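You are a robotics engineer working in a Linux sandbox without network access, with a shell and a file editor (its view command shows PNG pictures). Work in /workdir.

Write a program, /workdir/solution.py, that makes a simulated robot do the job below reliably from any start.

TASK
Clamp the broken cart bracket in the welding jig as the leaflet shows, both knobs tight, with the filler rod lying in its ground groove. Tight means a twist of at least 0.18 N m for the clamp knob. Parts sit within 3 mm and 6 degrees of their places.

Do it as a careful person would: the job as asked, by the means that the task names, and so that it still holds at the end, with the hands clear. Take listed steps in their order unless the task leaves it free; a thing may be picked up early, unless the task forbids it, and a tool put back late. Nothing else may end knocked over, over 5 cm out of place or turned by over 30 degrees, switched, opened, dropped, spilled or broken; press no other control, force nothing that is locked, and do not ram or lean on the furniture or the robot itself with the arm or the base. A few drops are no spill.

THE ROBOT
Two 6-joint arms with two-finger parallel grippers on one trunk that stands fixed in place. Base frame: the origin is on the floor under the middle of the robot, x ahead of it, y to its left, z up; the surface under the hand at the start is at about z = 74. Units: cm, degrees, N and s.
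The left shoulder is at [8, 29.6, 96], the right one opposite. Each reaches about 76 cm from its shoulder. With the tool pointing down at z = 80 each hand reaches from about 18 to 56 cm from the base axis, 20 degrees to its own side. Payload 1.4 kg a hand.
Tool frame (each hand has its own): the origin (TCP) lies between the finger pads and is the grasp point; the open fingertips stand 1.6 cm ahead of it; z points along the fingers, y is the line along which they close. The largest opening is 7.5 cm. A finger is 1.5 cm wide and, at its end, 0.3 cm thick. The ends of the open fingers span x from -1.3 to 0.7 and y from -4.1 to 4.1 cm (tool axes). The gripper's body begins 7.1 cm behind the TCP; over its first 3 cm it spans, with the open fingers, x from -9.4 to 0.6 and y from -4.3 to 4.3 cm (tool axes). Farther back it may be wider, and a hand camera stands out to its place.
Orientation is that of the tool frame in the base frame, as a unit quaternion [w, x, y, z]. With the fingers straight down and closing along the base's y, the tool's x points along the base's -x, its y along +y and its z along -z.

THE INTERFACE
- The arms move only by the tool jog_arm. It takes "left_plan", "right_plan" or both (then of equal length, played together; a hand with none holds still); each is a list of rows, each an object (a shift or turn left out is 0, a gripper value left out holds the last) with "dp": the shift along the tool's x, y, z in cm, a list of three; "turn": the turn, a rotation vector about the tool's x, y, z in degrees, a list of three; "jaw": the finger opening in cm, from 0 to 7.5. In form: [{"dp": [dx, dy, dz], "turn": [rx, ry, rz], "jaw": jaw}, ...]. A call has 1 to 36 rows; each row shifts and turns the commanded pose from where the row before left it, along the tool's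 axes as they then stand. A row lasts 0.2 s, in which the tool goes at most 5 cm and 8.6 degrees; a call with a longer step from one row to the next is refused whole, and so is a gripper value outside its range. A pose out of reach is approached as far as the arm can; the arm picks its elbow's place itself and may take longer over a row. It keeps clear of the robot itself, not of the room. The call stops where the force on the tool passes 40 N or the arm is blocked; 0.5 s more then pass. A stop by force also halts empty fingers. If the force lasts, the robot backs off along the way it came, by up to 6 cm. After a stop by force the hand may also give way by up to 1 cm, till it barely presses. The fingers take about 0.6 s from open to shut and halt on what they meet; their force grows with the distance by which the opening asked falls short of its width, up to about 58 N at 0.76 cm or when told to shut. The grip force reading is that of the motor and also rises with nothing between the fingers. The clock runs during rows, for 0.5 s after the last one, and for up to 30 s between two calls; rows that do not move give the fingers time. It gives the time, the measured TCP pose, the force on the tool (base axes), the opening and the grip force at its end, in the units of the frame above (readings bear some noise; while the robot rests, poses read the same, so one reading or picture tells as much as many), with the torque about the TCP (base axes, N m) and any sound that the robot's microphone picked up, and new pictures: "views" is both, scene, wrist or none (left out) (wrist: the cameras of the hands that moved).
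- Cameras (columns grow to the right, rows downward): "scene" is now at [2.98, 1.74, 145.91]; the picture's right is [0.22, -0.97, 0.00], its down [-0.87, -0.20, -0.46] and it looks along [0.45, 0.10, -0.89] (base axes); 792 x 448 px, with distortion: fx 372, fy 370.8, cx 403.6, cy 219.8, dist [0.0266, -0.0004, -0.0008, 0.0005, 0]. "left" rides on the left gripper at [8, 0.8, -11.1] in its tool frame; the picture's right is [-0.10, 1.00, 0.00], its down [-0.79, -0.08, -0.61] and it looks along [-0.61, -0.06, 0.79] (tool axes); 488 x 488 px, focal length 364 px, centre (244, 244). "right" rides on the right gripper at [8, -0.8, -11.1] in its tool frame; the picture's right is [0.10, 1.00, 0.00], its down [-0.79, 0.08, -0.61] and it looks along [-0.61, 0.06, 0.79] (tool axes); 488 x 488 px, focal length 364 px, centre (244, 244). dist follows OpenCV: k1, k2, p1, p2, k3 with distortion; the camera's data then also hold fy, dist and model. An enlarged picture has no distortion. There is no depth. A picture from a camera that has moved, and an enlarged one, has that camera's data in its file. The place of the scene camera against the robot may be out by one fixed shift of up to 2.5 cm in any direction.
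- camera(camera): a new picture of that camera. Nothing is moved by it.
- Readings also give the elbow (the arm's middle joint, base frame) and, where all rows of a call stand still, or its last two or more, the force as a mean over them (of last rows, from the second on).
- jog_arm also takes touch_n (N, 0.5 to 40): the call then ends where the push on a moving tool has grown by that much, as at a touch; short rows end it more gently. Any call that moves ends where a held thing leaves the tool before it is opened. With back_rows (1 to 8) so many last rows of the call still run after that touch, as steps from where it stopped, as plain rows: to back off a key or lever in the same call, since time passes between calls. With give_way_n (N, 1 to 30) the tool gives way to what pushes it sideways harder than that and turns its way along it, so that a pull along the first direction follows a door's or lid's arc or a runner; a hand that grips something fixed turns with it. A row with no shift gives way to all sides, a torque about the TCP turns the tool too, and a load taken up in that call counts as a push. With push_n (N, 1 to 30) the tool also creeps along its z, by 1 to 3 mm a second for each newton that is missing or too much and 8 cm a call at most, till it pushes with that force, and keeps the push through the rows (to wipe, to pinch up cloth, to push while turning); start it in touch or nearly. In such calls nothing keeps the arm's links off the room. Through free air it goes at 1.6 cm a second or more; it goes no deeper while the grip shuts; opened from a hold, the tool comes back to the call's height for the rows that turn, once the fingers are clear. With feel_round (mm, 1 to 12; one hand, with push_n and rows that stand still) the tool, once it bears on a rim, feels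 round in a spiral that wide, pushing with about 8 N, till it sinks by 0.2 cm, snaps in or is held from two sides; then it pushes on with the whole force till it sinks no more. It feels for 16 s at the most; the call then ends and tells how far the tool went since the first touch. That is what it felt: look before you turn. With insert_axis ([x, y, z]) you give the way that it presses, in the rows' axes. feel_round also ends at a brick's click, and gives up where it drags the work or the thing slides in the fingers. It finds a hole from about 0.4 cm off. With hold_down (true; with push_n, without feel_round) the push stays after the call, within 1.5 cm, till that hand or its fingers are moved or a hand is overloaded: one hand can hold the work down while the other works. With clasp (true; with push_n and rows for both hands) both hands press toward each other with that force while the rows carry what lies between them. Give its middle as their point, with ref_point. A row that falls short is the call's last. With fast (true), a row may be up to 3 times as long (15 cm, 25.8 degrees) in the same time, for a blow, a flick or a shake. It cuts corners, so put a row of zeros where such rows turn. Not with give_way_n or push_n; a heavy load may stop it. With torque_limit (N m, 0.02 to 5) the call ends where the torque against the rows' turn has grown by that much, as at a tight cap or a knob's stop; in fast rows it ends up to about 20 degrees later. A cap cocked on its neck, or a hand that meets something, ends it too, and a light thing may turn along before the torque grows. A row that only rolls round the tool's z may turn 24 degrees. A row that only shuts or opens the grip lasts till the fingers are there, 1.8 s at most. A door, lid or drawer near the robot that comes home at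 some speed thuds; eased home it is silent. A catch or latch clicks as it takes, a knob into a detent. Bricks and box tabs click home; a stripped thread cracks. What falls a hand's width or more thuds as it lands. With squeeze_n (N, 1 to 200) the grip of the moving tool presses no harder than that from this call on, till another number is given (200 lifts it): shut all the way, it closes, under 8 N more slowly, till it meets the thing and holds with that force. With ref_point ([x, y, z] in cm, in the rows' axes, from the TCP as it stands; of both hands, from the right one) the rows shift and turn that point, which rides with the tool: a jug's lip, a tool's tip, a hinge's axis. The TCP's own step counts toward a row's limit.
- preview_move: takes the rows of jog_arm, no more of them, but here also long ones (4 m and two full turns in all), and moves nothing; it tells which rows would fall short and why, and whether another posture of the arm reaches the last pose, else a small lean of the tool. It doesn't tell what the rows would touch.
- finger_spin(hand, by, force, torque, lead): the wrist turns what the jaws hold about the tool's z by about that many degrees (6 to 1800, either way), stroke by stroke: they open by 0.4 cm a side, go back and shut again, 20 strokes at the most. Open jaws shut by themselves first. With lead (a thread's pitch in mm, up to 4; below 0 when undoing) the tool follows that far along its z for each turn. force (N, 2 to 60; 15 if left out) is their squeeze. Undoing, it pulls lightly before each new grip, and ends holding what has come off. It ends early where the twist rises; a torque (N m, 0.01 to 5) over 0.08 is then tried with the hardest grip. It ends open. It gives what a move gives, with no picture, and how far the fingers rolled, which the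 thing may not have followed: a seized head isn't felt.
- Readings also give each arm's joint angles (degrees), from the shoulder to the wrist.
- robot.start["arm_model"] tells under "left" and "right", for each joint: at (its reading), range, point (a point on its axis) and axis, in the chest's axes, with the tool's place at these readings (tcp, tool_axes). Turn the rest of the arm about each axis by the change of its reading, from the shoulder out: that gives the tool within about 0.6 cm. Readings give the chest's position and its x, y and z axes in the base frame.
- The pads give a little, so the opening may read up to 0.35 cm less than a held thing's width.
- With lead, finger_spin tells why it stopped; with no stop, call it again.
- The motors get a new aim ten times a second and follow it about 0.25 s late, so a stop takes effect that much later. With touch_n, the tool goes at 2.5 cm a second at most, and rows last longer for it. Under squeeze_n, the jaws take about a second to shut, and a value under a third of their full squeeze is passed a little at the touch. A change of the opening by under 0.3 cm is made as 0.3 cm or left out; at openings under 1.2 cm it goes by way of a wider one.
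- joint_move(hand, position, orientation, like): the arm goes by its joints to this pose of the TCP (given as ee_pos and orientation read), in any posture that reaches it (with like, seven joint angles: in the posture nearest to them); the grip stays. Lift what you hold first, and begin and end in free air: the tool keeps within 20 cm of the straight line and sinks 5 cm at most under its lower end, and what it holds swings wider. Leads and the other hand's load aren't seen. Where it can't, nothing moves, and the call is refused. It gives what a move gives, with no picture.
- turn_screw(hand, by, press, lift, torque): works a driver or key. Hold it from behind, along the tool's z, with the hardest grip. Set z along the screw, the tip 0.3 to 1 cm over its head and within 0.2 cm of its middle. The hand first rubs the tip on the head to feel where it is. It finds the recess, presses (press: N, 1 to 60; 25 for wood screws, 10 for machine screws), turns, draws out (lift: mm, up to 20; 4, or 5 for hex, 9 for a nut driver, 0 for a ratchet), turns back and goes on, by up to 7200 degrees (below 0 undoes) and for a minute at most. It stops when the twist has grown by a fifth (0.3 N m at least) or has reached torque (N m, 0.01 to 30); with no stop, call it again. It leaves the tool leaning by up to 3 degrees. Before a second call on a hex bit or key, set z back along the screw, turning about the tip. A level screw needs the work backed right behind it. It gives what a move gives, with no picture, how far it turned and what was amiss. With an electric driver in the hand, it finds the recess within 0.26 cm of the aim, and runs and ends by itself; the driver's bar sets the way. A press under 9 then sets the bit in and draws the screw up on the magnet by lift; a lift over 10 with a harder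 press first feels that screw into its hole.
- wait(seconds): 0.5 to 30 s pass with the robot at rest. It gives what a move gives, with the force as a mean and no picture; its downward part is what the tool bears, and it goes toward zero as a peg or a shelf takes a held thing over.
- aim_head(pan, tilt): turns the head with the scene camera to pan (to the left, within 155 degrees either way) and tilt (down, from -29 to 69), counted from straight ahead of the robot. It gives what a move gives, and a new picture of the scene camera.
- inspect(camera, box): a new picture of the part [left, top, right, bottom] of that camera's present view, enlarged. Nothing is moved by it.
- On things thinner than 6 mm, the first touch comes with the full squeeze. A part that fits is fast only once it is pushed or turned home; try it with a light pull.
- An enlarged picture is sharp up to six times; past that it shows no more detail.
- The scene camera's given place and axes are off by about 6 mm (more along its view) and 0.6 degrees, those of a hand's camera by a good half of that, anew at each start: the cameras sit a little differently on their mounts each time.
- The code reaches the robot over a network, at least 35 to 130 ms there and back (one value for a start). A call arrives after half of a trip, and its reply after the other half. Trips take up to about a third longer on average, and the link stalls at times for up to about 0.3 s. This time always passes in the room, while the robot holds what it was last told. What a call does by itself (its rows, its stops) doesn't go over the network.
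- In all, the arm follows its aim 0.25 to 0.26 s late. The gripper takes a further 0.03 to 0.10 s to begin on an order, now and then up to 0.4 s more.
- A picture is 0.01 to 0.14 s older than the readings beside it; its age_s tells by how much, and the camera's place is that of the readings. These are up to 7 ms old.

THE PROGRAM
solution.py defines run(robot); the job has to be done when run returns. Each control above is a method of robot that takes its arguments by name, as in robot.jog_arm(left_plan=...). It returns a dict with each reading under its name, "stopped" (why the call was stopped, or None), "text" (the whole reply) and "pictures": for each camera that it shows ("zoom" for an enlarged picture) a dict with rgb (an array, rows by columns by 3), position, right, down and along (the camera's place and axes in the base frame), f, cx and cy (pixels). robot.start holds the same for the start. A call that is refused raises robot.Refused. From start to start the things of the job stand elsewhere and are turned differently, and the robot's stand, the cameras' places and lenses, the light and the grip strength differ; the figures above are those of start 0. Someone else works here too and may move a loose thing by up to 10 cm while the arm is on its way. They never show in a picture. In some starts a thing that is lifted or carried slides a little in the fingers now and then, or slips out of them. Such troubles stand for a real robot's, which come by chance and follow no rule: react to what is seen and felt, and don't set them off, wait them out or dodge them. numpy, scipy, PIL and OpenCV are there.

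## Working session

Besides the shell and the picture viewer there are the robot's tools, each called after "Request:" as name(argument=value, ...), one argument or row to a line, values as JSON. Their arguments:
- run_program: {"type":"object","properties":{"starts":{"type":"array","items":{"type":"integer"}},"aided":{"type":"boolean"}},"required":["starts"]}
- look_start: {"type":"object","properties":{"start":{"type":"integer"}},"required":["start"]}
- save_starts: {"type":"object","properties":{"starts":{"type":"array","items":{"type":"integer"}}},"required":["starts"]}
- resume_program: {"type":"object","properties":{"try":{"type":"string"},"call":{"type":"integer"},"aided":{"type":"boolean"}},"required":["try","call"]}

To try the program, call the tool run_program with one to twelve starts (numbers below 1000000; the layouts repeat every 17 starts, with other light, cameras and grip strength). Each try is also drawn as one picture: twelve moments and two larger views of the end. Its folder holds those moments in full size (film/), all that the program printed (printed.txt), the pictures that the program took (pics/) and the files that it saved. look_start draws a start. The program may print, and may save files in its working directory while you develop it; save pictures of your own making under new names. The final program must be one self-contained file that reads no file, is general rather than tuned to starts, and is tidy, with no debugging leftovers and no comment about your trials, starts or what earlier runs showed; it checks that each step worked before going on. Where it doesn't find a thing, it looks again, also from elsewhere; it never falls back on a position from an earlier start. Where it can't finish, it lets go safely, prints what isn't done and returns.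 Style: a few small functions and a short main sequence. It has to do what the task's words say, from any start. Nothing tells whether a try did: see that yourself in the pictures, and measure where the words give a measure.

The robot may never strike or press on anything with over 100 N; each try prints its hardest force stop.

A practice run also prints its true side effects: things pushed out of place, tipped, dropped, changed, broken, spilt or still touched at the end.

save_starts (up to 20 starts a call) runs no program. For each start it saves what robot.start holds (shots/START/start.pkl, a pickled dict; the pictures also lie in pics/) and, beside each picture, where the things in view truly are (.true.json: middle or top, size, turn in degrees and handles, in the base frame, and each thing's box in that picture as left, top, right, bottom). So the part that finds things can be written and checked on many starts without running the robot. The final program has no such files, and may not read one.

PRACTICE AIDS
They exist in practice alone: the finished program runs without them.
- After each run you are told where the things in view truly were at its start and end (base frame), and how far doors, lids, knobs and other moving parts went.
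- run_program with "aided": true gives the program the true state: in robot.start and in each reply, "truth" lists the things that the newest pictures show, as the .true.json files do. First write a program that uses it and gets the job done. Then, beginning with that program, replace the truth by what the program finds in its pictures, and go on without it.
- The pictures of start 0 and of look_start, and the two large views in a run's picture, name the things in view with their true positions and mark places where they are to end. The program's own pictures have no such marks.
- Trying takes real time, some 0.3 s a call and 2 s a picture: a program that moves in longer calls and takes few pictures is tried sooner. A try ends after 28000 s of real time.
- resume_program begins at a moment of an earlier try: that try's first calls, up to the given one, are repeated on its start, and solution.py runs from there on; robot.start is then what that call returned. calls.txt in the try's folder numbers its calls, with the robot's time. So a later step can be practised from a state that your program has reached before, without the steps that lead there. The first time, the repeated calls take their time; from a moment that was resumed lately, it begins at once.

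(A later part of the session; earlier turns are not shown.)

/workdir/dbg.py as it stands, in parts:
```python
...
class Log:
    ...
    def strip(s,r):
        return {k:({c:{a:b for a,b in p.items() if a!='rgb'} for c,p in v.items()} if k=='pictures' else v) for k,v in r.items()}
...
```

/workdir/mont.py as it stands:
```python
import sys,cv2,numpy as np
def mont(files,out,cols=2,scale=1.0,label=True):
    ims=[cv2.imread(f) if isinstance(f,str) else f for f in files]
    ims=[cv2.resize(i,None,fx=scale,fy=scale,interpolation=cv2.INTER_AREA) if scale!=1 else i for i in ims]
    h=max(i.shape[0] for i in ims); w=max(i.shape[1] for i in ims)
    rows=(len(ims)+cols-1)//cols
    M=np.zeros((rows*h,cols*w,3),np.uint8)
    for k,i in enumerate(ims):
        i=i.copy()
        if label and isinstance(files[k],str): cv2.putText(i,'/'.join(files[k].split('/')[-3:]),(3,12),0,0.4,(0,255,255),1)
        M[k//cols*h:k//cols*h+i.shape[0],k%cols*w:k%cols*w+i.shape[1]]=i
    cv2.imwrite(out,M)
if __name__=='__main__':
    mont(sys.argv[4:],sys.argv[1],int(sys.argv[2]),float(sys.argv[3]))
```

```bash
cd /workdir; cat > t40.py <<'E'
import glob,re,collections,numpy as np
rows=[]
for f in sorted(glob.glob('runs/0[23]*_start*/dbg.txt')):
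    if int(f[5:8])<23: continue
    cur=None
    for l in open(f):
        l=l.split('] ',1)[-1].strip()
        if l.startswith('STEP'):
            if cur and cur['n']: rows.append(cur)
            w=l.split(); b=re.findall(r'\[([^\]]*)\]',l)
            cur=None
            if len(b)>=3 and w[1] not in('push','slide'):
                e=np.array(b[1].split(),float)
                cur=dict(f=f[5:-8],kind=w[1],arm=w[2],yaw=e[3],tilt=e[4],n=0,bad=0,x=e[0])
        elif cur and l.startswith('at '): cur['n']+=1
        elif cur and l.startswith('TROUBLE') and ('go in' in l or 'thread' in l): cur['bad']=1
    if cur and cur['n']: rows.append(cur)
tab=collections.defaultdict(list)
for r in rows: tab[r['kind'],int(round(r['tilt']/5)*5//15*15)].append(r)
for k in sorted(tab):
    v=tab[k]; print(k,len(v),'retries',sum(r['n']>1 for r in v),'bad',sum(r['bad'] for r in v))
for r in rows:
    if r['n']>1: print(r)
E
python3 t40.py
```

```text
('block', 0) 7 retries 0 bad 0
('block', 15) 31 retries 2 bad 0
('block', 30) 36 retries 3 bad 1
('block', 45) 2 retries 0 bad 0
('heel', -45) 1 retries 1 bad 1
('heel', -15) 1 retries 0 bad 0
('heel', 0) 5 retries 0 bad 0
('heel', 15) 18 retries 0 bad 0
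('heel', 30) 33 retries 0 bad 0
('heel', 45) 18 retries 2 bad 0
('knob', -15) 1 retries 0 bad 0
('knob', 0) 8 retries 0 bad 0
('knob', 15) 66 retries 1 bad 0
('knob', 30) 54 retries 2 bad 0
('knob', 45) 1 retries 0 bad 0
('pin', 0) 5 retries 0 bad 0
('pin', 15) 71 retries 0 bad 0
('pin', 30) 65 retries 7 bad 0
('pin', 45) 3 retries 2 bad 0
('rod', 0) 19 retries 0 bad 0
('rod', 15) 37 retries 0 bad 0
('rod', 30) 8 retries 0 bad 0
('round', -30) 1 retries 0 bad 0
('round', -15) 1 retries 0 bad 0
('round', 0) 32 retries 2 bad 0
('round', 15) 32 retries 0 bad 0
('round', 30) 4 retries 0 bad 0
('square', -15) 17 retries 0 bad 0
('square', 0) 16 retries 0 bad 0
('square', 15) 30 retries 0 bad 0
('square', 30) 3 retries 0 bad 0
('square', 45) 4 retries 2 bad 0
('strap', 0) 2 retries 0 bad 0
('strap', 15) 74 retries 5 bad 0
('strap', 30) 54 retries 5 bad 0
('strap', 45) 10 retries 5 bad 4
{'f': '026_start1', 'kind': 'knob', 'arm': 'left', 'yaw': np.float64(5.8), 'tilt': np.float64(15.0), 'n': 2, 'bad': 0, 'x': np.float64(50.42)}
{'f': '026_start10', 'kind': 'block', 'arm': 'right', 'yaw': np.float64(0.08), 'tilt': np.float64(20.0), 'n': 2, 'bad': 0, 'x': np.float64(45.94)}
{'f': '026_start13', 'kind': 'heel', 'arm': 'left', 'yaw': np.float64(-89.4), 'tilt': np.float64(50.0), 'n': 2, 'bad': 0, 'x': np.float64(59.37)}
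{'f': '026_start13', 'kind': 'heel', 'arm': 'left', 'yaw': np.float64(90.6), 'tilt': np.float64(-40.0), 'n': 3, 'bad': 1, 'x': np.float64(59.37)}
{'f': '026_start2', 'kind': 'block', 'arm': 'right', 'yaw': np.float64(0.2), 'tilt': np.float64(30.0), 'n': 3, 'bad': 1, 'x': np.float64(48.4)}
{'f': '026_start9', 'kind': 'block', 'arm': 'left', 'yaw': np.float64(0.37), 'tilt': np.float64(35.0), 'n': 2, 'bad': 0, 'x': np.float64(41.81)}
{'f': '028_start13', 'kind': 'pin', 'arm': 'left', 'yaw': np.float64(-14.4), 'tilt': np.float64(40.0), 'n': 2, 'bad': 0, 'x': np.float64(52.87)}
{'f': '028_start2', 'kind': 'pin', 'arm': 'left', 'yaw': np.float64(-74.8), 'tilt': np.float64(35.0), 'n': 2, 'bad': 0, 'x': np.float64(48.93)}
{'f': '028_start30', 'kind': 'pin', 'arm': 'left', 'yaw': np.float64(-14.87), 'tilt': np.float64(40.0), 'n': 2, 'bad': 0, 'x': np.float64(52.23)}
{'f': '028_start31', 'kind': 'strap', 'arm': 'left', 'yaw': np.float64(0.07), 'tilt': np.float64(35.0), 'n': 2, 'bad': 0, 'x': np.float64(50.92)}
{'f': '028_start33', 'kind': 'round', 'arm': 'left', 'yaw': np.float64(75.5), 'tilt': np.float64(5.0), 'n': 2, 'bad': 0, 'x': np.float64(44.43)}
{'f': '028_start39', 'kind': 'strap', 'arm': 'left', 'yaw': np.float64(-0.19), 'tilt': np.float64(20.0), 'n': 2, 'bad': 0, 'x': np.float64(44.64)}
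{'f': '030_start14', 'kind': 'pin', 'arm': 'left', 'yaw': np.float64(-90.31), 'tilt': np.float64(45.0), 'n': 2, 'bad': 0, 'x': np.float64(47.25)}
{'f': '030_start14', 'kind': 'strap', 'arm': 'right', 'yaw': np.float64(-0.31), 'tilt': np.float64(40.0), 'n': 2, 'bad': 0, 'x': np.float64(49.67)}
{'f': '030_start16', 'kind': 'strap', 'arm': 'left', 'yaw': np.float64(-0.09), 'tilt': np.float64(20.0), 'n': 2, 'bad': 0, 'x': np.float64(46.16)}
{'f': '031_start12', 'kind': 'strap', 'arm': 'right', 'yaw': np.float64(0.08), 'tilt': np.float64(25.0), 'n': 2, 'bad': 0, 'x': np.float64(45.5)}
{'f': '032_start103', 'kind': 'square', 'arm': 'right', 'yaw': np.float64(90.37), 'tilt': np.float64(50.0), 'n': 2, 'bad': 0, 'x': np.float64(47.7)}
{'f': '032_start116', 'kind': 'pin', 'arm': 'left', 'yaw': np.float64(-89.71), 'tilt': np.float64(45.0), 'n': 2, 'bad': 0, 'x': np.float64(47.67)}
{'f': '033_start118', 'kind': 'round', 'arm': 'left', 'yaw': np.float64(75.18), 'tilt': np.float64(-0.0), 'n': 2, 'bad': 0, 'x': np.float64(42.85)}
{'f': '033_start118', 'kind': 'strap', 'arm': 'right', 'yaw': np.float64(0.18), 'tilt': np.float64(20.0), 'n': 2, 'bad': 0, 'x': np.float64(45.63)}
{'f': '033_start120', 'kind': 'square', 'arm': 'right', 'yaw': np.float64(90.81), 'tilt': np.float64(50.0), 'n': 2, 'bad': 0, 'x': np.float64(46.66)}
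{'f': '033_start121', 'kind': 'block', 'arm': 'right', 'yaw': np.float64(-0.33), 'tilt': np.float64(30.0), 'n': 2, 'bad': 0, 'x': np.float64(48.37)}
{'f': '033_start121', 'kind': 'strap', 'arm': 'left', 'yaw': np.float64(-0.33), 'tilt': np.float64(45.0), 'n': 2, 'bad': 0, 'x': np.float64(48.18)}
{'f': '033_start132', 'kind': 'pin', 'arm': 'left', 'yaw': np.float64(-14.59), 'tilt': np.float64(40.0), 'n': 3, 'bad': 0, 'x': np.float64(52.76)}
{'f': '033_start149', 'kind': 'knob', 'arm': 'left', 'yaw': np.float64(6.4), 'tilt': np.float64(35.0), 'n': 2, 'bad': 0, 'x': np.float64(55.54)}
{'f': '035_start118', 'kind': 'block', 'arm': 'right', 'yaw': np.float64(0.18), 'tilt': np.float64(20.0), 'n': 2, 'bad': 0, 'x': np.float64(42.38)}
{'f': '035_start127', 'kind': 'strap', 'arm': 'right', 'yaw': np.float64(0.22), 'tilt': np.float64(25.0), 'n': 3, 'bad': 0, 'x': np.float64(51.0)}
{'f': '035_start127', 'kind': 'knob', 'arm': 'right', 'yaw': np.float64(78.22), 'tilt': np.float64(40.0), 'n': 3, 'bad': 0, 'x': np.float64(51.27)}
{'f': '035_start132', 'kind': 'strap', 'arm': 'left', 'yaw': np.float64(0.41), 'tilt': np.float64(55.0), 'n': 3, 'bad': 1, 'x': np.float64(55.69)}
{'f': '035_start132', 'kind': 'strap', 'arm': 'left', 'yaw': np.float64(0.41), 'tilt': np.float64(55.0), 'n': 3, 'bad': 1, 'x': np.float64(57.18)}
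{'f': '035_start132', 'kind': 'strap', 'arm': 'left', 'yaw': np.float64(0.41), 'tilt': np.float64(55.0), 'n': 3, 'bad': 1, 'x': np.float64(53.88)}
{'f': '035_start132', 'kind': 'strap', 'arm': 'left', 'yaw': np.float64(0.41), 'tilt': np.float64(55.0), 'n': 3, 'bad': 1, 'x': np.float64(55.68)}
{'f': '035_start149', 'kind': 'heel', 'arm': 'left', 'yaw': np.float64(-89.6), 'tilt': np.float64(50.0), 'n': 3, 'bad': 0, 'x': np.float64(58.94)}
{'f': '035_start149', 'kind': 'strap', 'arm': 'right', 'yaw': np.float64(0.4), 'tilt': np.float64(40.0), 'n': 3, 'bad': 0, 'x': np.float64(55.54)}
{'f': '035_start166', 'kind': 'pin', 'arm': 'left', 'yaw': np.float64(-14.68), 'tilt': np.float64(35.0), 'n': 2, 'bad': 0, 'x': np.float64(53.07)}
{'f': '035_start166', 'kind': 'strap', 'arm': 'left', 'yaw': np.float64(0.32), 'tilt': np.float64(30.0), 'n': 2, 'bad': 0, 'x': np.float64(56.36)}
{'f': '035_start166', 'kind': 'strap', 'arm': 'right', 'yaw': np.float64(0.32), 'tilt': np.float64(40.0), 'n': 2, 'bad': 0, 'x': np.float64(56.27)}
{'f': '035_start183', 'kind': 'pin', 'arm': 'left', 'yaw': np.float64(-15.58), 'tilt': np.float64(40.0), 'n': 2, 'bad': 0, 'x': np.float64(50.16)}
{'f': '035_start183', 'kind': 'pin', 'arm': 'left', 'yaw': np.float64(-15.58), 'tilt': np.float64(35.0), 'n': 2, 'bad': 0, 'x': np.float64(50.4)}
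```

```bash
cd /workdir; sed -n 281,306p runs/035_start132/dbg.txt | cut -c1-260; grep -n "STEP rod" -A200 runs/035_start122/dbg.txt | grep -v "travel\|miss\|sink" | cut -c1-220 | head -70
```

```text
[597 1020s] STEP strap left 2.44 [ 40.21  -4.38  78.51  60.05 -35.     0.  ] [55.69  6.25 80.02  0.41 55.   -0.  ] twist 0.00 [-0.99  0.    1.6 ] 3.96
[597 1020s]    travel left [ 40.21  -4.38  86.51  60.05 -35.     0.  ] hits 0 3 cruise 86.54
[600 1027s]    locate strap 0.88 [-0.28  0.13 -0.77  0.04 -0.22  0.05] d099
[602 1029s]    locate strap 0.83 [-0.01 -0.06  0.57 -0.02  0.06  0.16] d100
[604 1031s]    gripped 2.10 2.16 2.16 [ 0.08 -0.21 -0.33 -0.06 -0.03 -0.05] [-0.1  0.2 -0.2]
[605 1033s]    travel left [55.7   6.25 84.25  0.41 54.79  0.  ] hits 0 3 cruise 86.52
[609 1042s]    measure 0.77 slid [-0.   -0.14  0.12 -0.02 -0.04 -0.04] hand [-0.74 -0.81  0.05 -0.15 -0.29 -0.12] d101 d102
[609 1042s]       miss [ 0.66  0.09 -0.3   0.49  0.32 -2.04] 0.60
[611 1044s]       miss [-0.13  0.37  0.35 -0.04  0.02  0.03] 0.06
[612 1045s]       sink 1.07 [-0.51 -1.16 -0.01  0.34 -0.22 -0.53] [-1.2  1.1  2.4] [0.01 0.06 0.01]
[613 1046s]       at [-0.39 -1.55 -0.19  0.47 -0.23 -0.07]
[613 1047s]    travel left [55.72  6.29 84.21  0.61 54.65 -0.17] hits 0 3 cruise 84.73
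[617 1051s]    measure 0.71 slid [ 0.34  0.96 -0.55  0.    0.01  0.07] hand [-0.22 -1.21  0.68 -0.14 -0.15 -0.12] d103 d104
[617 1052s]       miss [ 0.18 -0.75 -0.52  0.36 -0.08 -1.51] 0.39
[619 1054s]       miss [ 0.66 -0.25  0.53  0.04  0.11 -0.  ] 0.13
[621 1056s]       miss [ 0.29 -0.17  0.17  0.03 -0.05  0.13] 0.06
[622 1057s]       sink 0.97 [-0.36 -0.76  0.2   0.32 -0.17 -0.46] [-1.1  0.1  2.1] [ 0.04  0.03 -0.03]
[623 1058s]       at [-0.91 -0.54 -0.27  0.32 -0.13 -0.11]
[623 1058s]    travel left [55.65  6.26 84.24 -0.35 55.62  0.97] hits 0 3 cruise 84.77
[627 1063s]    measure 0.70 slid [-0.37  0.23 -0.26  0.01  0.03  0.01] hand [-0.33 -1.45  0.29 -0.07 -0.09 -0.14] d105 d106
[627 1063s]       miss [-0.33  0.54 -0.66  0.27 -0.08 -1.57] 0.30
[629 1066s]       miss [ 0.06 -0.62 -0.04  0.2   0.17  0.16] 0.27
[631 1068s]       miss [ 0.15 -0.1   0.02  0.01  0.06  0.09] 0.06
[632 1069s]       sink 1.01 [-0.67 -1.01  0.04  0.32 -0.19 -0.53] [-0.4 -0.8  1.8] [ 0.04  0.03 -0.03]
[633 1070s]       at [-0.91 -0.92 -0.27  0.4  -0.26 -0.14]
[633 1070s] TROUBLE the strap does not go in
380:[717 1253s] STEP rod right 0.34 [ 31.57 -15.37  77.14   6.41   5.    -0.  ] [43.42 -7.12 80.16  0.31  5.    0.  ] twist 0.00 [-0.25  0.    1.74] 2.30
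382-[720 1258s]    locate rod 0.60 [-0.28 -0.22  0.19  0.1   0.08  0.07] d102
383-[722 1260s]    locate rod 0.65 [ 0.17  0.03  0.01  0.04 -0.08 -0.06] d103
384-[724 1262s]    gripped 0.37 0.50 0.50 [-0.05 -0.11  0.12 -0.11 -0.06  0.05] [-0.1 -0.6  0.1]
386-[729 1270s]    measure 0.74 slid [ 0.01 -0.77  0.1  -0.05  0.02  0.17] hand [ 0.53  0.92  0.61  0.04 -0.22  0.14] d104 d105
392-[737 1281s]       at [-0.23 -0.28 -0.11  0.   -0.05 -0.06]
394-[739 1284s]       down [-0.22 -0.28 -0.11  0.   -0.05 -0.14]
396-[747 1297s] SEATED rod 0.71 [-0.75 -0.52  0.2  -0.49  0.01  0.07] d106 d107 d108
402-[765 1321s]    examined rod [44.75 -7.5  75.  ] 0.88 [43.48 -7.08 78.19] [-0.06  0.    1.  ] -0.18 17 d109 d110 d111
403:[767 1324s] STEP rod right 0.01 [42.94 -7.09 80.12  0.64 20.    0.  ] [43.15 -7.12 80.2   0.31 20.    0.  ] twist 0.00 [ 0.52 -0.    1.78] 2.30
405-[770 1328s]    locate rod 0.51 [-0.    0.09 -0.33  0.1  -0.02 -0.24] d112
406-[772 1330s]    locate rod 0.52 [ 0.03  0.24 -0.05 -0.03 -0.09  0.08] d113
407-[775 1336s]    gripped 0.00 0.50 0.50 [-0.17 -0.09  0.19  0.02 -0.01  0.27] [-0.9 -0.8 11.7]
415-[799 1371s]    examined rod [44.  -7.5 75. ] 0.89 [43.47 -7.1  78.25] [-0.05  0.03  1.  ] -0.12 17 d114 d115 d116
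416:[801 1374s] STEP rod left 0.39 [42.78 -7.1  80.09  0.6  30.    0.  ] [42.99 -7.13 80.17  0.31 30.    0.  ] twist 0.00 [ 0.68 -0.    1.75] 2.30
418-[804 1379s]    locate rod 0.62 [-0.    0.24 -0.45 -0.11  0.24 -0.12] d117
419-[806 1380s]    locate rod 0.70 [-0.03  0.54  0.16 -0.03  0.18  0.14] d118
420-[809 1386s]    gripped 0.37 0.50 0.50 [-0.4  -0.03  0.16  0.07  0.05  0.12] [-2.   2.   5.9]
422-[814 1394s]    measure 0.70 slid [-0.23 -1.95 -0.36 -0.16 -0.05  0.27] hand [ 0.05  1.94  0.09  0.03 -0.23  0.22] d119 d120
428-[822 1404s]       at [ 0.21  0.18 -0.02 -0.04  0.08 -0.08]
430-[824 1406s]       down [ 0.25  0.19  0.03 -0.04  0.08 -0.17]
432-[832 1416s] SEATED rod 0.72 [-0.77 -0.55  0.17 -0.48  0.02  0.07] d121 d122 d123
438-[850 1439s]    examined rod [44.25 -7.5  75.  ] 0.91 [43.5  -7.09 78.24] [ 0.05 -0.01  1.  ] -0.13 17 d124 d125 d126
439:[852 1441s] STEP rod right 0.01 [42.97 -7.09 80.12  0.57 20.    0.  ] [43.15 -7.12 80.2   0.31 20.    0.  ] twist 0.00 [-0.52  0.    1.78] 2.30
441-[855 1446s]    locate rod 0.52 [-0.    0.1  -0.25  0.04 -0.01 -0.24] d127
442-[857 1447s]    locate rod 0.51 [ 0.02  0.14 -0.03 -0.01 -0.09  0.08] d128
443-[860 1453s]    gripped 0.00 0.50 0.50 [ 0.    0.17 -0.1   0.16 -0.01  0.24] [-2.1 -1.8 13.5]
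451-[884 1483s]    examined rod [44.25 -7.5  75.  ] 0.89 [43.53 -7.09 78.25] [-0.05  0.03  1.  ] -0.12 17 d129 d130 d131
452:[886 1485s] STEP rod left 0.40 [42.84 -7.09 80.09  0.53 30.    0.  ] [42.99 -7.13 80.17  0.31 30.    0.  ] twist 0.00 [ 0.68 -0.    1.75] 2.30
454-[889 1490s]    locate rod 0.65 [-0.01  0.32 -0.3  -0.09  0.25 -0.11] d132
455-[891 1491s]    locate rod 0.68 [-0.03  0.43 -0.16 -0.15  0.02  0.08] d133
456-[894 1497s]    gripped 0.31 0.50 0.50 [0.06 0.18 0.29 0.16 0.02 0.15] [-1.6  0.6  7. ]
458-[899 1505s]    measure 0.77 slid [-0.28 -2.24 -0.46 -0.18 -0.05  0.36] hand [ 0.01  1.9   0.04 -0.01 -0.24  0.2 ] d134 d135
465-[909 1516s]       at [ 0.16  0.26  0.3  -0.02  0.04 -0.07]
467-[911 1518s]       down [ 0.2   0.27  0.33 -0.03  0.04 -0.16]
469-[919 1527s] SEATED rod 0.73 [-0.91 -0.53  0.17 -0.49  0.02  0.06] d136 d137 d138
475-[937 1548s]    examined rod [44.25 -7.5  75.  ] 0.87 [43.5  -7.09 78.24] [ 0.05 -0.02  1.  ] -0.13 17 d139 d140 d141
476:[939 1550s] STEP rod left 0.39 [42.81 -7.09 80.09  0.54 30.    0.  ] [42.99 -7.13 80.17  0.31 30.   -0.  ] twist 0.00 [-0.68  0.    1.75] 2.30
478-[942 1555s]    locate rod 0.63 [-0.01  0.39 -0.48 -0.14  0.21 -0.08] d142
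479-[944 1557s]    locate rod 0.69 [-0.03  0.46  0.24 -0.    0.14  0.09] d143
480-[947 1562s]    gripped 0.00 0.50 0.50 [-0.02  0.29 -0.26  0.19  0.06  0.12] [-0.7  1.2  4.5]
488-[971 1590s]    examined rod [44.25 -7.5  75.  ] 0.90 [43.56 -7.09 78.24] [-0.04  0.03  1.  ] -0.13 17 d144 d145 d146
489:[973 1591s] STEP rod left 0.40 [42.87 -7.09 80.09  0.54 30.    0.  ] [42.99 -7.13 80.17  0.31 30.    0.  ] twist 0.00 [ 0.68 -0.    1.75] 2.30
491-[976 1595s]    locate rod 0.67 [-0.    0.29 -0.56 -0.12  0.23 -0.13] d147
492-[978 1596s]    locate rod 0.67 [-0.04  0.54  0.46 -0.02  0.15  0.13] d148
493-[981 1602s]    gripped 0.00 0.50 0.50 [ 0.08  0.27 -0.19  0.17 -0.    0.15] [-0.3 -0.5  4.8]
496-[987 1610s] spent {'camera': (160, 105), 'jog_arm': (478, 991), 'aim_head': (1, 2), 'inspect': (140, 116), 'preview_move': (208, 94)}
```

```bash
cd /workdir; python3 mont.py v/m.png 2 1 runs/035_start132/d099.jpg runs/035_start132/d101.jpg runs/035_start132/d102.jpg runs/035_start132/d104.jpg; python3 -c "
from PIL import Image; print(Image.open('/workdir/v/m.png').size)"
```

```text
(1464, 1464)
```

View /workdir/v/m.png

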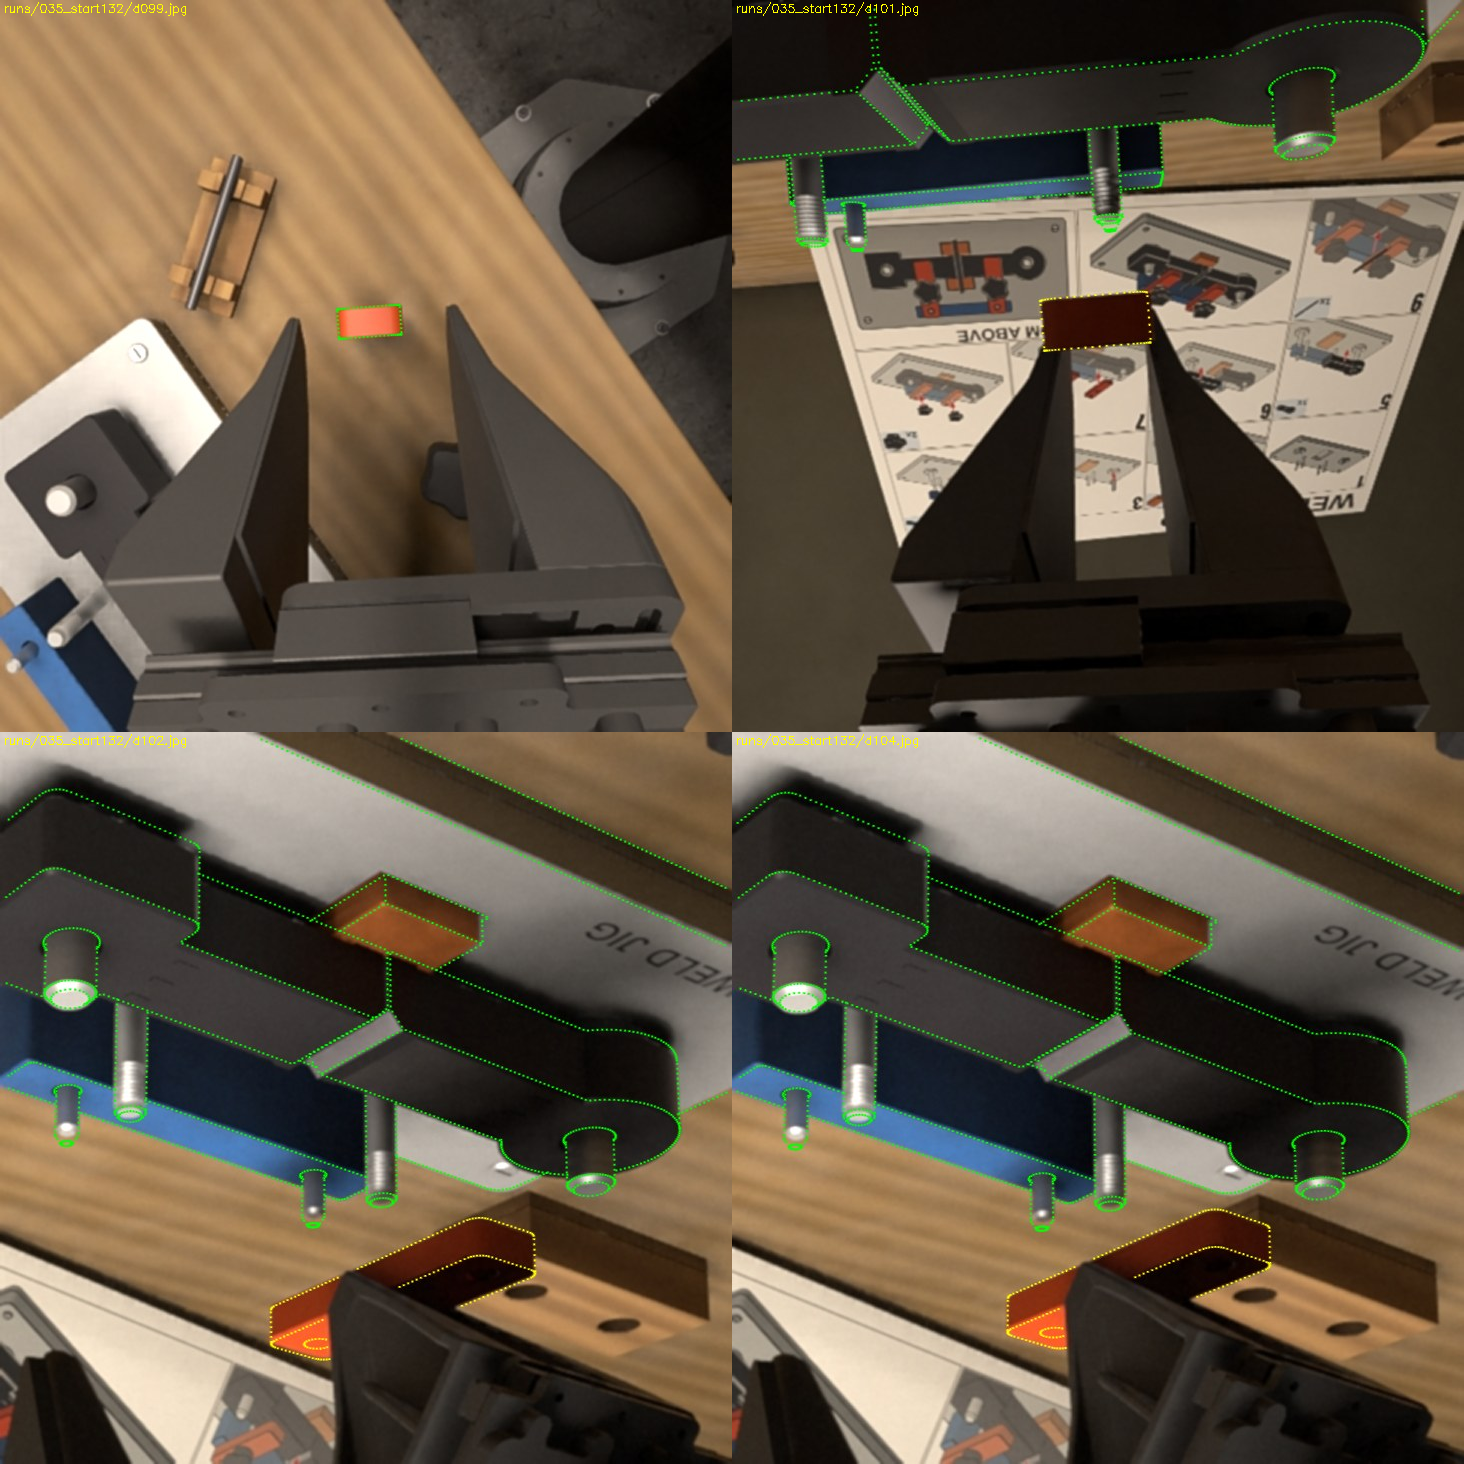

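```bash
cd /workdir; cat src/b_shapes.py src/d_vision.py; cat dev.py; ls runs/035_start132/snap*
```

```text
# ---------------------------------------------------------------- shapes

def circle(radius, x=0.0, y=0.0, angles=np.arange(0, 360, 15.0)):
    return np.c_[x + radius * np.cos(np.radians(angles)), y + radius * np.sin(np.radians(angles))]


def oblong(x0, x1, y0, y1, corner=0.0):
    middles = [(x1 - corner, y1 - corner), (x0 + corner, y1 - corner),
               (x0 + corner, y0 + corner), (x1 - corner, y0 + corner)]
    arc = np.linspace(0, 90, 5 if corner else 1)
    return np.vstack([circle(corner, x, y, arc + 90 * i) for i, (x, y) in enumerate(middles)])


def level(outline, z):
    return np.c_[outline, np.full(len(outline), z)]


class Shape:
    """Points along the edges of a thing, and the convex solids that it is made of.

    A row of `edges` holds a place, the edge's direction, the normals of its two faces, whether it
    is a sharp crease, and the length that it stands for. A solid is its corners and its planes.
    """

    def __init__(self, edges=np.zeros((0, 14)), solids=()):
        self.edges, self.solids = edges, list(solids)

    def __add__(self, other):
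        return Shape(np.vstack([self.edges, other.edges]), self.solids + other.solids)

    def at(self, T):
        edges = self.edges.copy()
        edges[:, :12] = (edges[:, :12].reshape(-1, 3) @ T[:3, :3].T).reshape(-1, 12)
        edges[:, :3] += T[:3, 3]
        back = inv(T)
        return Shape(edges, [(apply(T, corners), planes @ back) for corners, planes in self.solids])

    def corners(self):
        return np.vstack([corners for corners, _ in self.solids])

    def middle(self):
        return (self.corners().min(0) + self.corners().max(0)) / 2

    def hides(self, points, eye, margin):
        """Which points lie behind the shape, grown by the margin, as seen from the eye."""
        hidden = np.zeros(len(points), bool)
        sight = unit(points - eye)
        for corners, planes in self.solids:
            middle = corners.mean(0)
            miss = (middle - eye) @ (middle - eye) - (sight @ (middle - eye)) ** 2
            near = np.flatnonzero(~hidden & (miss < (norm(corners - middle).max() + 0.3) ** 2))
            outside = points[near] @ planes[:, :3].T + planes[:, 3] - margin
            rate = (eye - points[near]) @ planes[:, :3].T + 1e-9
            crossing = -outside / rate
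            hidden[near] = np.where(rate < 0, crossing, 0).max(1) < np.where(rate > 0, crossing, 1).min(1)
        return hidden


def edge(a, b, face, other_face, crease=True, spacing=0.15):
    length = norm(b - a)
    count = int(length / spacing) + 1
    places = a + np.outer((np.arange(count) + 0.5) / count, b - a)
    return np.c_[places, np.tile(np.r_[unit(b - a), face, other_face, crease, length / count], (count, 1))]


def skin(*rings, foot=True):
    """The edges of a surface through closed rings, from the lowest to the highest."""
    bands = [unit(np.cross(np.roll(a, -1, 0) - a, b - a)) for a, b in zip(rings, rings[1:])]
    count = len(rings[0])
    faces = [np.tile(-UP, (count, 1)), *bands, np.tile(UP, (count, 1))]
    rows = []
    for (k, ring), i in itertools.product(enumerate(rings), range(count)):
        face, above, beside = faces[k][i], faces[k + 1][i], faces[k][i - 1]
        if k or foot:
            rows.append(edge(ring[i], ring[(i + 1) % count], face, above, face @ above < 0.8))
        if k:
            rows.append(edge(rings[k - 1][i], ring[i], face, beside, face @ beside < 0.7))
    return Shape(np.vstack(rows))


def solid(*rings):
    corners = np.vstack(rings)
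    return Shape(solids=[(corners, np.unique(ConvexHull(corners).equations.round(4), axis=0))])


def convex(*rings, foot=True):
    return skin(*rings, foot=foot) + solid(*rings)


def prism(outline, bottom, top, foot=True):
    return convex(level(outline, bottom), level(outline, top), foot=foot)


def rim(outline, z):
    """The edge of a hole in a level face."""
    ring = level(outline, z)
    return Shape(np.vstack([edge(a, b, UP, UP) for a, b in zip(ring, np.roll(ring, -1, 0))]))
# ---------------------------------------------------------------- pictures

BORDER = 150


class View:
    """A picture, the pose of its camera, how far that may be off, and what is known to stand in the way."""

    def __init__(self, picture, camera=None, slack=0.4):
        self.image = cv2.GaussianBlur(picture["rgb"].astype(np.float32), (0, 0), 0.7)
        self.gain = 150 / max(float(np.percentile(self.image, 95)), 30)
        self.image *= self.gain
        self.size = np.array(self.image.shape[1::-1])
        self.focal, self.centre = picture["f"], np.array([picture["cx"], picture["cy"]]) - 0.5
        self.camera = camera_pose(picture) if camera is None else camera
        self.slack, self.screen, self.maps = slack, Shape(), []

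    def pixels(self, points):
        ahead = apply(inv(self.camera), points)
        return self.centre + self.focal * ahead[..., :2] / np.maximum(ahead[..., 2:], 1e-3)

    def ground(self, pixel, z):
        """The point at height z that a pixel shows."""
        ray = self.camera[:3, :3] @ np.r_[(pixel - self.centre) / self.focal, 1]
        return self.camera[:3, 3] + ray * (z - self.camera[2, 3]) / ray[2]

    def colours(self, pixels):
        pixels = pixels.astype(np.float32)
        return cv2.remap(self.image, pixels[..., 0], pixels[..., 1], cv2.INTER_LINEAR, borderMode=cv2.BORDER_REPLICATE)

    def inside(self, pixels, border=3):
        return ((pixels > border) & (pixels < self.size - 1 - border)).all(-1)

    def scale(self, point):
        """Pixels to the cm at this point."""
        return self.focal / norm(point - self.camera[:3, 3])

    def visible(self, shape, others=Shape()):
        """The rows of the shape's edges that show in the picture."""
        edges, eye = shape.edges, self.camera[:3, 3]
        sight = eye - edges[:, :3]
        first, second = (sight * edges[:, 6:9]).sum(1) > 0, (sight * edges[:, 9:12]).sum(1) > 0
        edges = edges[((first ^ second) | (first & (edges[:, 12] > 0))) & self.inside(self.pixels(edges[:, :3]))]
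        for screen, margin in ((shape, -0.03), (others, -0.03), (self.screen, 0.1)):
            edges = edges[~screen.hides(edges[:, :3], eye, margin)]
        return edges

    def trace(self, edges, T=np.eye(4)):
        """The places, pixels, picture normals and weights of edge rows at pose T."""
        points = apply(T, edges[:, :3])
        pixels = self.pixels(points)
        along = 100 * (self.pixels(points + 0.01 * edges[:, 3:6] @ T[:3, :3].T) - pixels)
        return points, pixels, unit(along) @ [[0, 1], [-1, 0]], np.minimum(norm(along) * edges[:, 13] / 3, 1)

    def find_edges(self, pixels, normals, reach):
        """How many pixels along each normal the picture's edge lies, and how clear it is (0 to 1)."""
        steps = np.arange(-int(reach) - 3, int(reach) + 4)
        lines = pixels[:, None] + steps[:, None] * normals[:, None]
        sideways = (normals @ [[0, -1], [1, 0]])[:, None]
        profile = sum(self.colours(lines + s * sideways) for s in (-1.5, 0, 1.5)) / 3
        slope = norm(profile[:, 2:] - profile[:, :-2]) / np.sqrt(3)
        before, here, after = slope[:, :-2], slope[:, 1:-1], slope[:, 2:]
        peaks = np.where((here >= before) & (here > after), here, 0)
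        best = np.arange(len(pixels)), (peaks * np.exp(-1.4 * (steps[2:-2] / reach) ** 2)).argmax(1)
        between = (after - before)[best] / np.maximum(2 * (2 * here - before - after)[best], 1e-3)
        return steps[2:-2][best[1]] + np.clip(between, -0.5, 0.5), peaks[best] ** 2 / (peaks[best] ** 2 + 64)

    def edge_maps(self):
        """How much each pixel looks like an edge, for eight directions, with a border around the picture."""
        if not self.maps:
            image = cv2.GaussianBlur(self.image, (0, 0), 0.8)
            dx, dy = cv2.Sobel(image, -1, 1, 0) / 4, cv2.Sobel(image, -1, 0, 1) / 4
            slopes = [norm(dx * c + dy * s) for c, s in circle(1, angles=np.arange(8) * 22.5).astype(np.float32)]
            clear = [np.maximum(slopes[k] - slopes[k - 4], 0) ** 2 for k in range(8)]
            self.maps = [np.pad(cv2.GaussianBlur(m / (m + 150), (0, 0), 1.5), BORDER, constant_values=0.1) for m in clear]
        return self.maps

    def best_shift(self, edges, reach):
        """The shift in pixels that lays the most of these edge rows on edges of the picture, and its score."""
        _, pixels, normals, weights = self.trace(edges[::1 + len(edges) // 250])
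        maps, reach = self.edge_maps(), min(reach, BORDER)
        directions = np.round(np.arctan2(normals[:, 1], normals[:, 0]) * 8 / np.pi).astype(int) % 8
        corners, total = pixels.round().astype(int) + BORDER - reach, np.zeros((2 * reach + 1,) * 2, np.float32)
        for (u, v), direction, weight in zip(corners.tolist(), directions.tolist(), weights.tolist()):
            total += weight * maps[direction][v:v + 2 * reach + 1, u:u + 2 * reach + 1]
        _, score, _, place = cv2.minMaxLoc(total)
        return np.array(place) - reach, score / (weights.sum() + 1)


def camera_pose(picture):
    axes = np.array([picture["right"], picture["down"], picture["along"]]).T
    return pose(picture["position"], Rotation.from_matrix(axes).as_matrix())


def fit(shape, expected, views, covariance, reach=0.4, others=Shape(), start=None):
    """Lay the shape's edges on those of the pictures, near a pose that is known with that covariance.

    Gives the pose, the share of the edges that agree, and the information that the pictures hold.
    """
    T, prior = expected if start is None else start, np.linalg.inv(covariance)
    for step, narrowing in enumerate((1, 1, 0.7, 0.5, 0.35, 0.25, 0.15, 0.1, 0.1)):
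        if step in (0, 3):
            seen = [Shape(view.visible(shape.at(T), others)).at(inv(T)).edges for view in views]
        information, pull, agreeing, total = np.zeros((6, 6)), prior @ motion_between(T, expected), 0, 5
        for view, edges in zip(views, seen):
            if len(edges):
                points, pixels, normals, weights = view.trace(edges, T)
                span = max(2.5, reach * narrowing * view.scale(points.mean(0)))
                offsets, clear = view.find_edges(pixels, normals, span)
                rates = 100 * ((view.pixels(points[:, None] + 0.01 * np.eye(3)) - pixels[:, None]) * normals[:, None]).sum(2)
                slopes = np.c_[np.radians(np.cross(points - T[:3, 3], rates)), rates]
                trust = weights * clear / (1 + (2 * offsets / span) ** 2) ** 2
                information += slopes.T @ (slopes * trust[:, None])
                pull += slopes.T @ (trust * offsets)
                agreeing, total = agreeing + weights @ (clear * (abs(offsets) < 1.5)), total + weights.sum()
        T = moved(T, np.linalg.solve(information + prior, pull))
    return T, agreeing / total, information


def sweep(shape, expected, view, covariance, distance, turns=(0,), others=Shape()):
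    """Like fit, for a shape that may be that far off across the picture, and turned in it."""
    place, sight = expected[:3, 3], unit(expected[:3, 3] - view.camera[:3, 3])
    depth, starts = apply(inv(view.camera), place)[2], [expected]
    for turn in turns:
        T = moved(expected, np.r_[turn * sight, 0, 0, 0])
        edges = view.visible(shape.at(T), others)
        if len(edges):
            shift, _ = view.best_shift(edges, int(distance * view.scale(place)))
            starts.append(pose(view.camera[:3, :2] @ shift * depth / view.focal) @ T)
    fits = [fit(shape, expected, [view], covariance, 0.3 + distance / 10, others, T) for T in starts]
    return max(fits, key=lambda result: result[1])


def fuse(shape, expected, views, covariance, distance, others=Shape()):
    """Like sweep for several pictures, whose cameras may each be a little off. Gives the pose and its score."""
    T, opinions = expected, {}
    for view in views + views:
        if view in opinions:
            seen, score, information = fit(shape, T, [view], spread(2, 0.2), 0.25, others)
        else:
            seen, score, information = sweep(shape, T, view, covariance, distance, others=others)
        sight = np.r_[0, 0, 0, seen[:3, 3] - view.camera[:3, 3]] / 200
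        doubt = np.linalg.inv(information / 6 + 1e-3 * np.eye(6)) + spread(0.3, view.slack) + np.outer(sight, sight)
        opinions[view] = seen, np.linalg.inv(doubt), score
        weighed = [(expected, np.linalg.inv(covariance), 0), *opinions.values()]
        pull = sum(weight @ motion_between(T, seen) for seen, weight, _ in weighed)
        T = moved(T, np.linalg.solve(sum(weight for _, weight, _ in weighed), pull))
    return T, np.mean([score for _, _, score in opinions.values()])


def search(shape, period, view, place, reach):
    """The likeliest poses, at any heading, of a shape that lies within reach of a place on the table."""
    middle, scale = shape.middle(), view.scale(np.r_[place, TABLE])
    step = np.degrees(5 / (scale * norm(shape.corners() - middle)[..., None].max()))
    pixel = view.pixels(np.r_[place, TABLE])
    found = []
    for yaw in np.linspace(0, period, int(period / step) + 1, endpoint=False):
        def showing_at(pixel):
            return flat(*view.ground(pixel, TABLE + middle[2]), yaw) @ pose(-middle)

        edges = view.visible(shape.at(showing_at(pixel)))
        if len(edges) > 10:
            shift, score = view.best_shift(edges, int(reach * scale))
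            found.append((score, showing_at(pixel + shift)))
    return sorted(found, key=lambda item: -item[0])


def enlarge(robot, camera, whole, point, width):
    """A new picture of what lies within this width around a point, out of a camera's whole view."""
    size = whole.size * np.clip(width * whole.scale(point) / whole.size[1], 1 / 6, 1)
    corner = np.clip(whole.pixels(point) - size / 2, 0, whole.size - size)
    box = [int(round(n)) for n in (*corner, *(corner + size))]
    return robot.inspect(camera=camera, box=box)["pictures"]["zoom"]
import pickle,glob,cv2,os,json,time,numpy as np
from mont import mont
np.set_printoptions(precision=2,suppress=True,linewidth=170)
def DBG(*a,**k): pass
def logged(f): return f
for _f in sorted(glob.glob('/workdir/src/[a-y]_*.py')): exec(compile(open(_f).read(),_f,'exec'))
def load(run,rgb=True):
    L=pickle.load(open(f'runs/{run}/log.pkl','rb'))
    files={}
    for f in sorted(glob.glob(f'runs/{run}/pics/*.png'),key=lambda f:int(os.path.basename(f).split('_')[0])):
        files.setdefault(f.split('_')[-1][:-4],[]).append(f)
    for e in L:
        if not isinstance(e[2],dict): continue
        for c,p in e[2].get('pictures',{}).items():
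            p['file']=files[c].pop(0)
            if rgb: p['rgb']=cv2.imread(p['file'])[:,:,::-1].copy()
    return L
def picfile(f): return {**json.load(open(f+'.json')),'rgb':cv2.imread(f+'.png')[:,:,::-1]}
NAME={'backing block':'block','heel bar':'heel','locating pin':'pin','round bracket half':'round','square bracket half':'square','clamp strap':'strap','filler rod':'rod','clamp knob':'knob','pin block':'pin block','rod rest':'rod rest'}
def true_pose(t):
    k=NAME[t['name']]; T=flat(*t['centre'][:2],t['foot_top_z'][0],t['yaw']+90+{'square':180,'knob':-18}.get(k,0))
    return k,T@pose({'round':[0,3.14,0],'square':[0,3.06,0],'strap':[0.36,0,0]}.get(k,[0,0,0]))
def draw(view,shapes,scale=2,others=None,crop=None):
    im=cv2.resize(np.clip(view.image[:,:,::-1]*1.3,0,255).astype(np.uint8),None,fx=scale,fy=scale,interpolation=cv2.INTER_CUBIC)
    for i,s in enumerate(shapes):
        o=sum([x for x in shapes if x is not s],others or Shape())
        uv=view.pixels(view.visible(s,o)[:,:3])
        for p in (uv+0.5)*scale-0.5: cv2.circle(im,tuple((p*16).round().astype(int).tolist()),8,[(0,255,0),(0,255,255),(255,0,255),(255,255,0)][i%4],-1,cv2.LINE_AA,4)
    if crop is not None:
        c=(view.pixels(np.array(crop[0]))*scale).astype(int); r=int(crop[1]*view.scale(crop[0])*scale)
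        im=cv2.getRectSubPix(im,(2*r,2*r),tuple(map(float,c)))
    return im
def plot(series,out='v/a.png',w=1300,h=170):
    ims=[]
    for ys in series:
        im=np.full((h,w,3),255,np.uint8); lo=min(np.min(y) for y in ys); hi=max(np.max(y) for y in ys)+1e-9
        for y,c in zip(ys,[(255,0,0),(0,0,255),(0,150,0),(0,0,0)]):
            p=np.c_[np.linspace(50,w-5,len(y)),h-8-(np.array(y)-lo)/(hi-lo)*(h-16)].astype(np.int32)
            cv2.polylines(im,[p],False,c,1,cv2.LINE_AA)
            for q in p: cv2.circle(im,tuple(q.tolist()),2,c,-1)
        cv2.putText(im,f'{hi:.2f}',(0,14),0,.45,0); cv2.putText(im,f'{lo:.2f}',(0,h-4),0,.45,0); im[-1]=0; ims.append(im)
    cv2.imwrite(out,np.vstack(ims))
def SNAP(*a,**k): pass
class Replay:
    Refused=RuntimeError
    def __init__(s,L,n): s.L=L; s.n=n; s.start=L[0][2]
    def __getattr__(s,name):
        def g(**k):
            if name=='preview_move': return {'text':''}
            while s.L[s.n][0]=='preview_move': s.n+=1
            e=s.L[s.n]; s.n+=1; assert e[0]==name,(e[0],name)
            for p in e[2].get('pictures',{}).values(): p['rgb']=cv2.imread(p['file'])[:,:,::-1].copy()
            return e[2]
        return g
_LOGS={}
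def snap(path):
    run=path.split('/')[1]
    if run not in _LOGS: _LOGS[run]=load(run,False)
    robot=Replay(_LOGS[run],int(os.path.basename(path).split('_')[1]))
    class U(pickle.Unpickler):
        def persistent_load(s,i): return robot if i=='robot' else globals()[i[6:]] if i.startswith('class:') else SHAPES[i[6:]] if i.startswith('shape:') else None
        def find_class(s,m,n): return globals()[n] if n in ('Bench','Arm','Thing','View','Shape','Overview') else super().find_class(m,n)
    out=U(open(path,'rb')).load()
    for a in out[0].arms: a.lens['rgb']=np.zeros((488,488,3),np.uint8)
    return out
runs/035_start132/snap_0049_plan.pkl
runs/035_start132/snap_0061_measure.pkl
runs/035_start132/snap_0083_seated.pkl
runs/035_start132/snap_0090_plan.pkl
runs/035_start132/snap_0134_examine.pkl
runs/035_start132/snap_0134_plan.pkl
runs/035_start132/snap_0146_measure.pkl
runs/035_start132/snap_0171_seated.pkl
runs/035_start132/snap_0178_plan.pkl
runs/035_start132/snap_0219_examine.pkl
runs/035_start132/snap_0219_plan.pkl
runs/035_start132/snap_0231_measure.pkl
runs/035_start132/snap_0254_seated.pkl
runs/035_start132/snap_0261_plan.pkl
runs/035_start132/snap_0287_plan.pkl
runs/035_start132/snap_0325_examine.pkl
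runs/035_start132/snap_0325_plan.pkl
runs/035_start132/snap_0365_examine.pkl
runs/035_start132/snap_0365_plan.pkl
runs/035_start132/snap_0381_measure.pkl
runs/035_start132/snap_0407_seated.pkl
runs/035_start132/snap_0414_plan.pkl
runs/035_start132/snap_0427_measure.pkl
runs/035_start132/snap_0451_seated.pkl
runs/035_start132/snap_0458_plan.pkl
runs/035_start132/snap_0493_examine.pkl
runs/035_start132/snap_0493_plan.pkl
runs/035_start132/snap_0505_measure.pkl
runs/035_start132/snap_0522_seated.pkl
runs/035_start132/snap_0529_plan.pkl
runs/035_start132/snap_0556_examine.pkl
runs/035_start132/snap_0556_plan.pkl
runs/035_start132/snap_0596_examine.pkl
runs/035_start132/snap_0596_plan.pkl
runs/035_start132/snap_0608_measure.pkl
runs/035_start132/snap_0616_measure.pkl
runs/035_start132/snap_0626_measure.pkl
runs/035_start132/snap_0667_examine.pkl
runs/035_start132/snap_0667_plan.pkl
runs/035_start132/snap_0680_measure.pkl
runs/035_start132/snap_0698_measure.pkl
runs/035_start132/snap_0720_measure.pkl
runs/035_start132/snap_0771_examine.pkl
runs/035_start132/snap_0771_plan.pkl
runs/035_start132/snap_0783_measure.pkl
runs/035_start132/snap_0797_measure.pkl
runs/035_start132/snap_0809_measure.pkl
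runs/035_start132/snap_0858_examine.pkl
runs/035_start132/snap_0858_plan.pkl
runs/035_start132/snap_0870_measure.pkl
runs/035_start132/snap_0882_measure.pkl
runs/035_start132/snap_0894_measure.pkl
```

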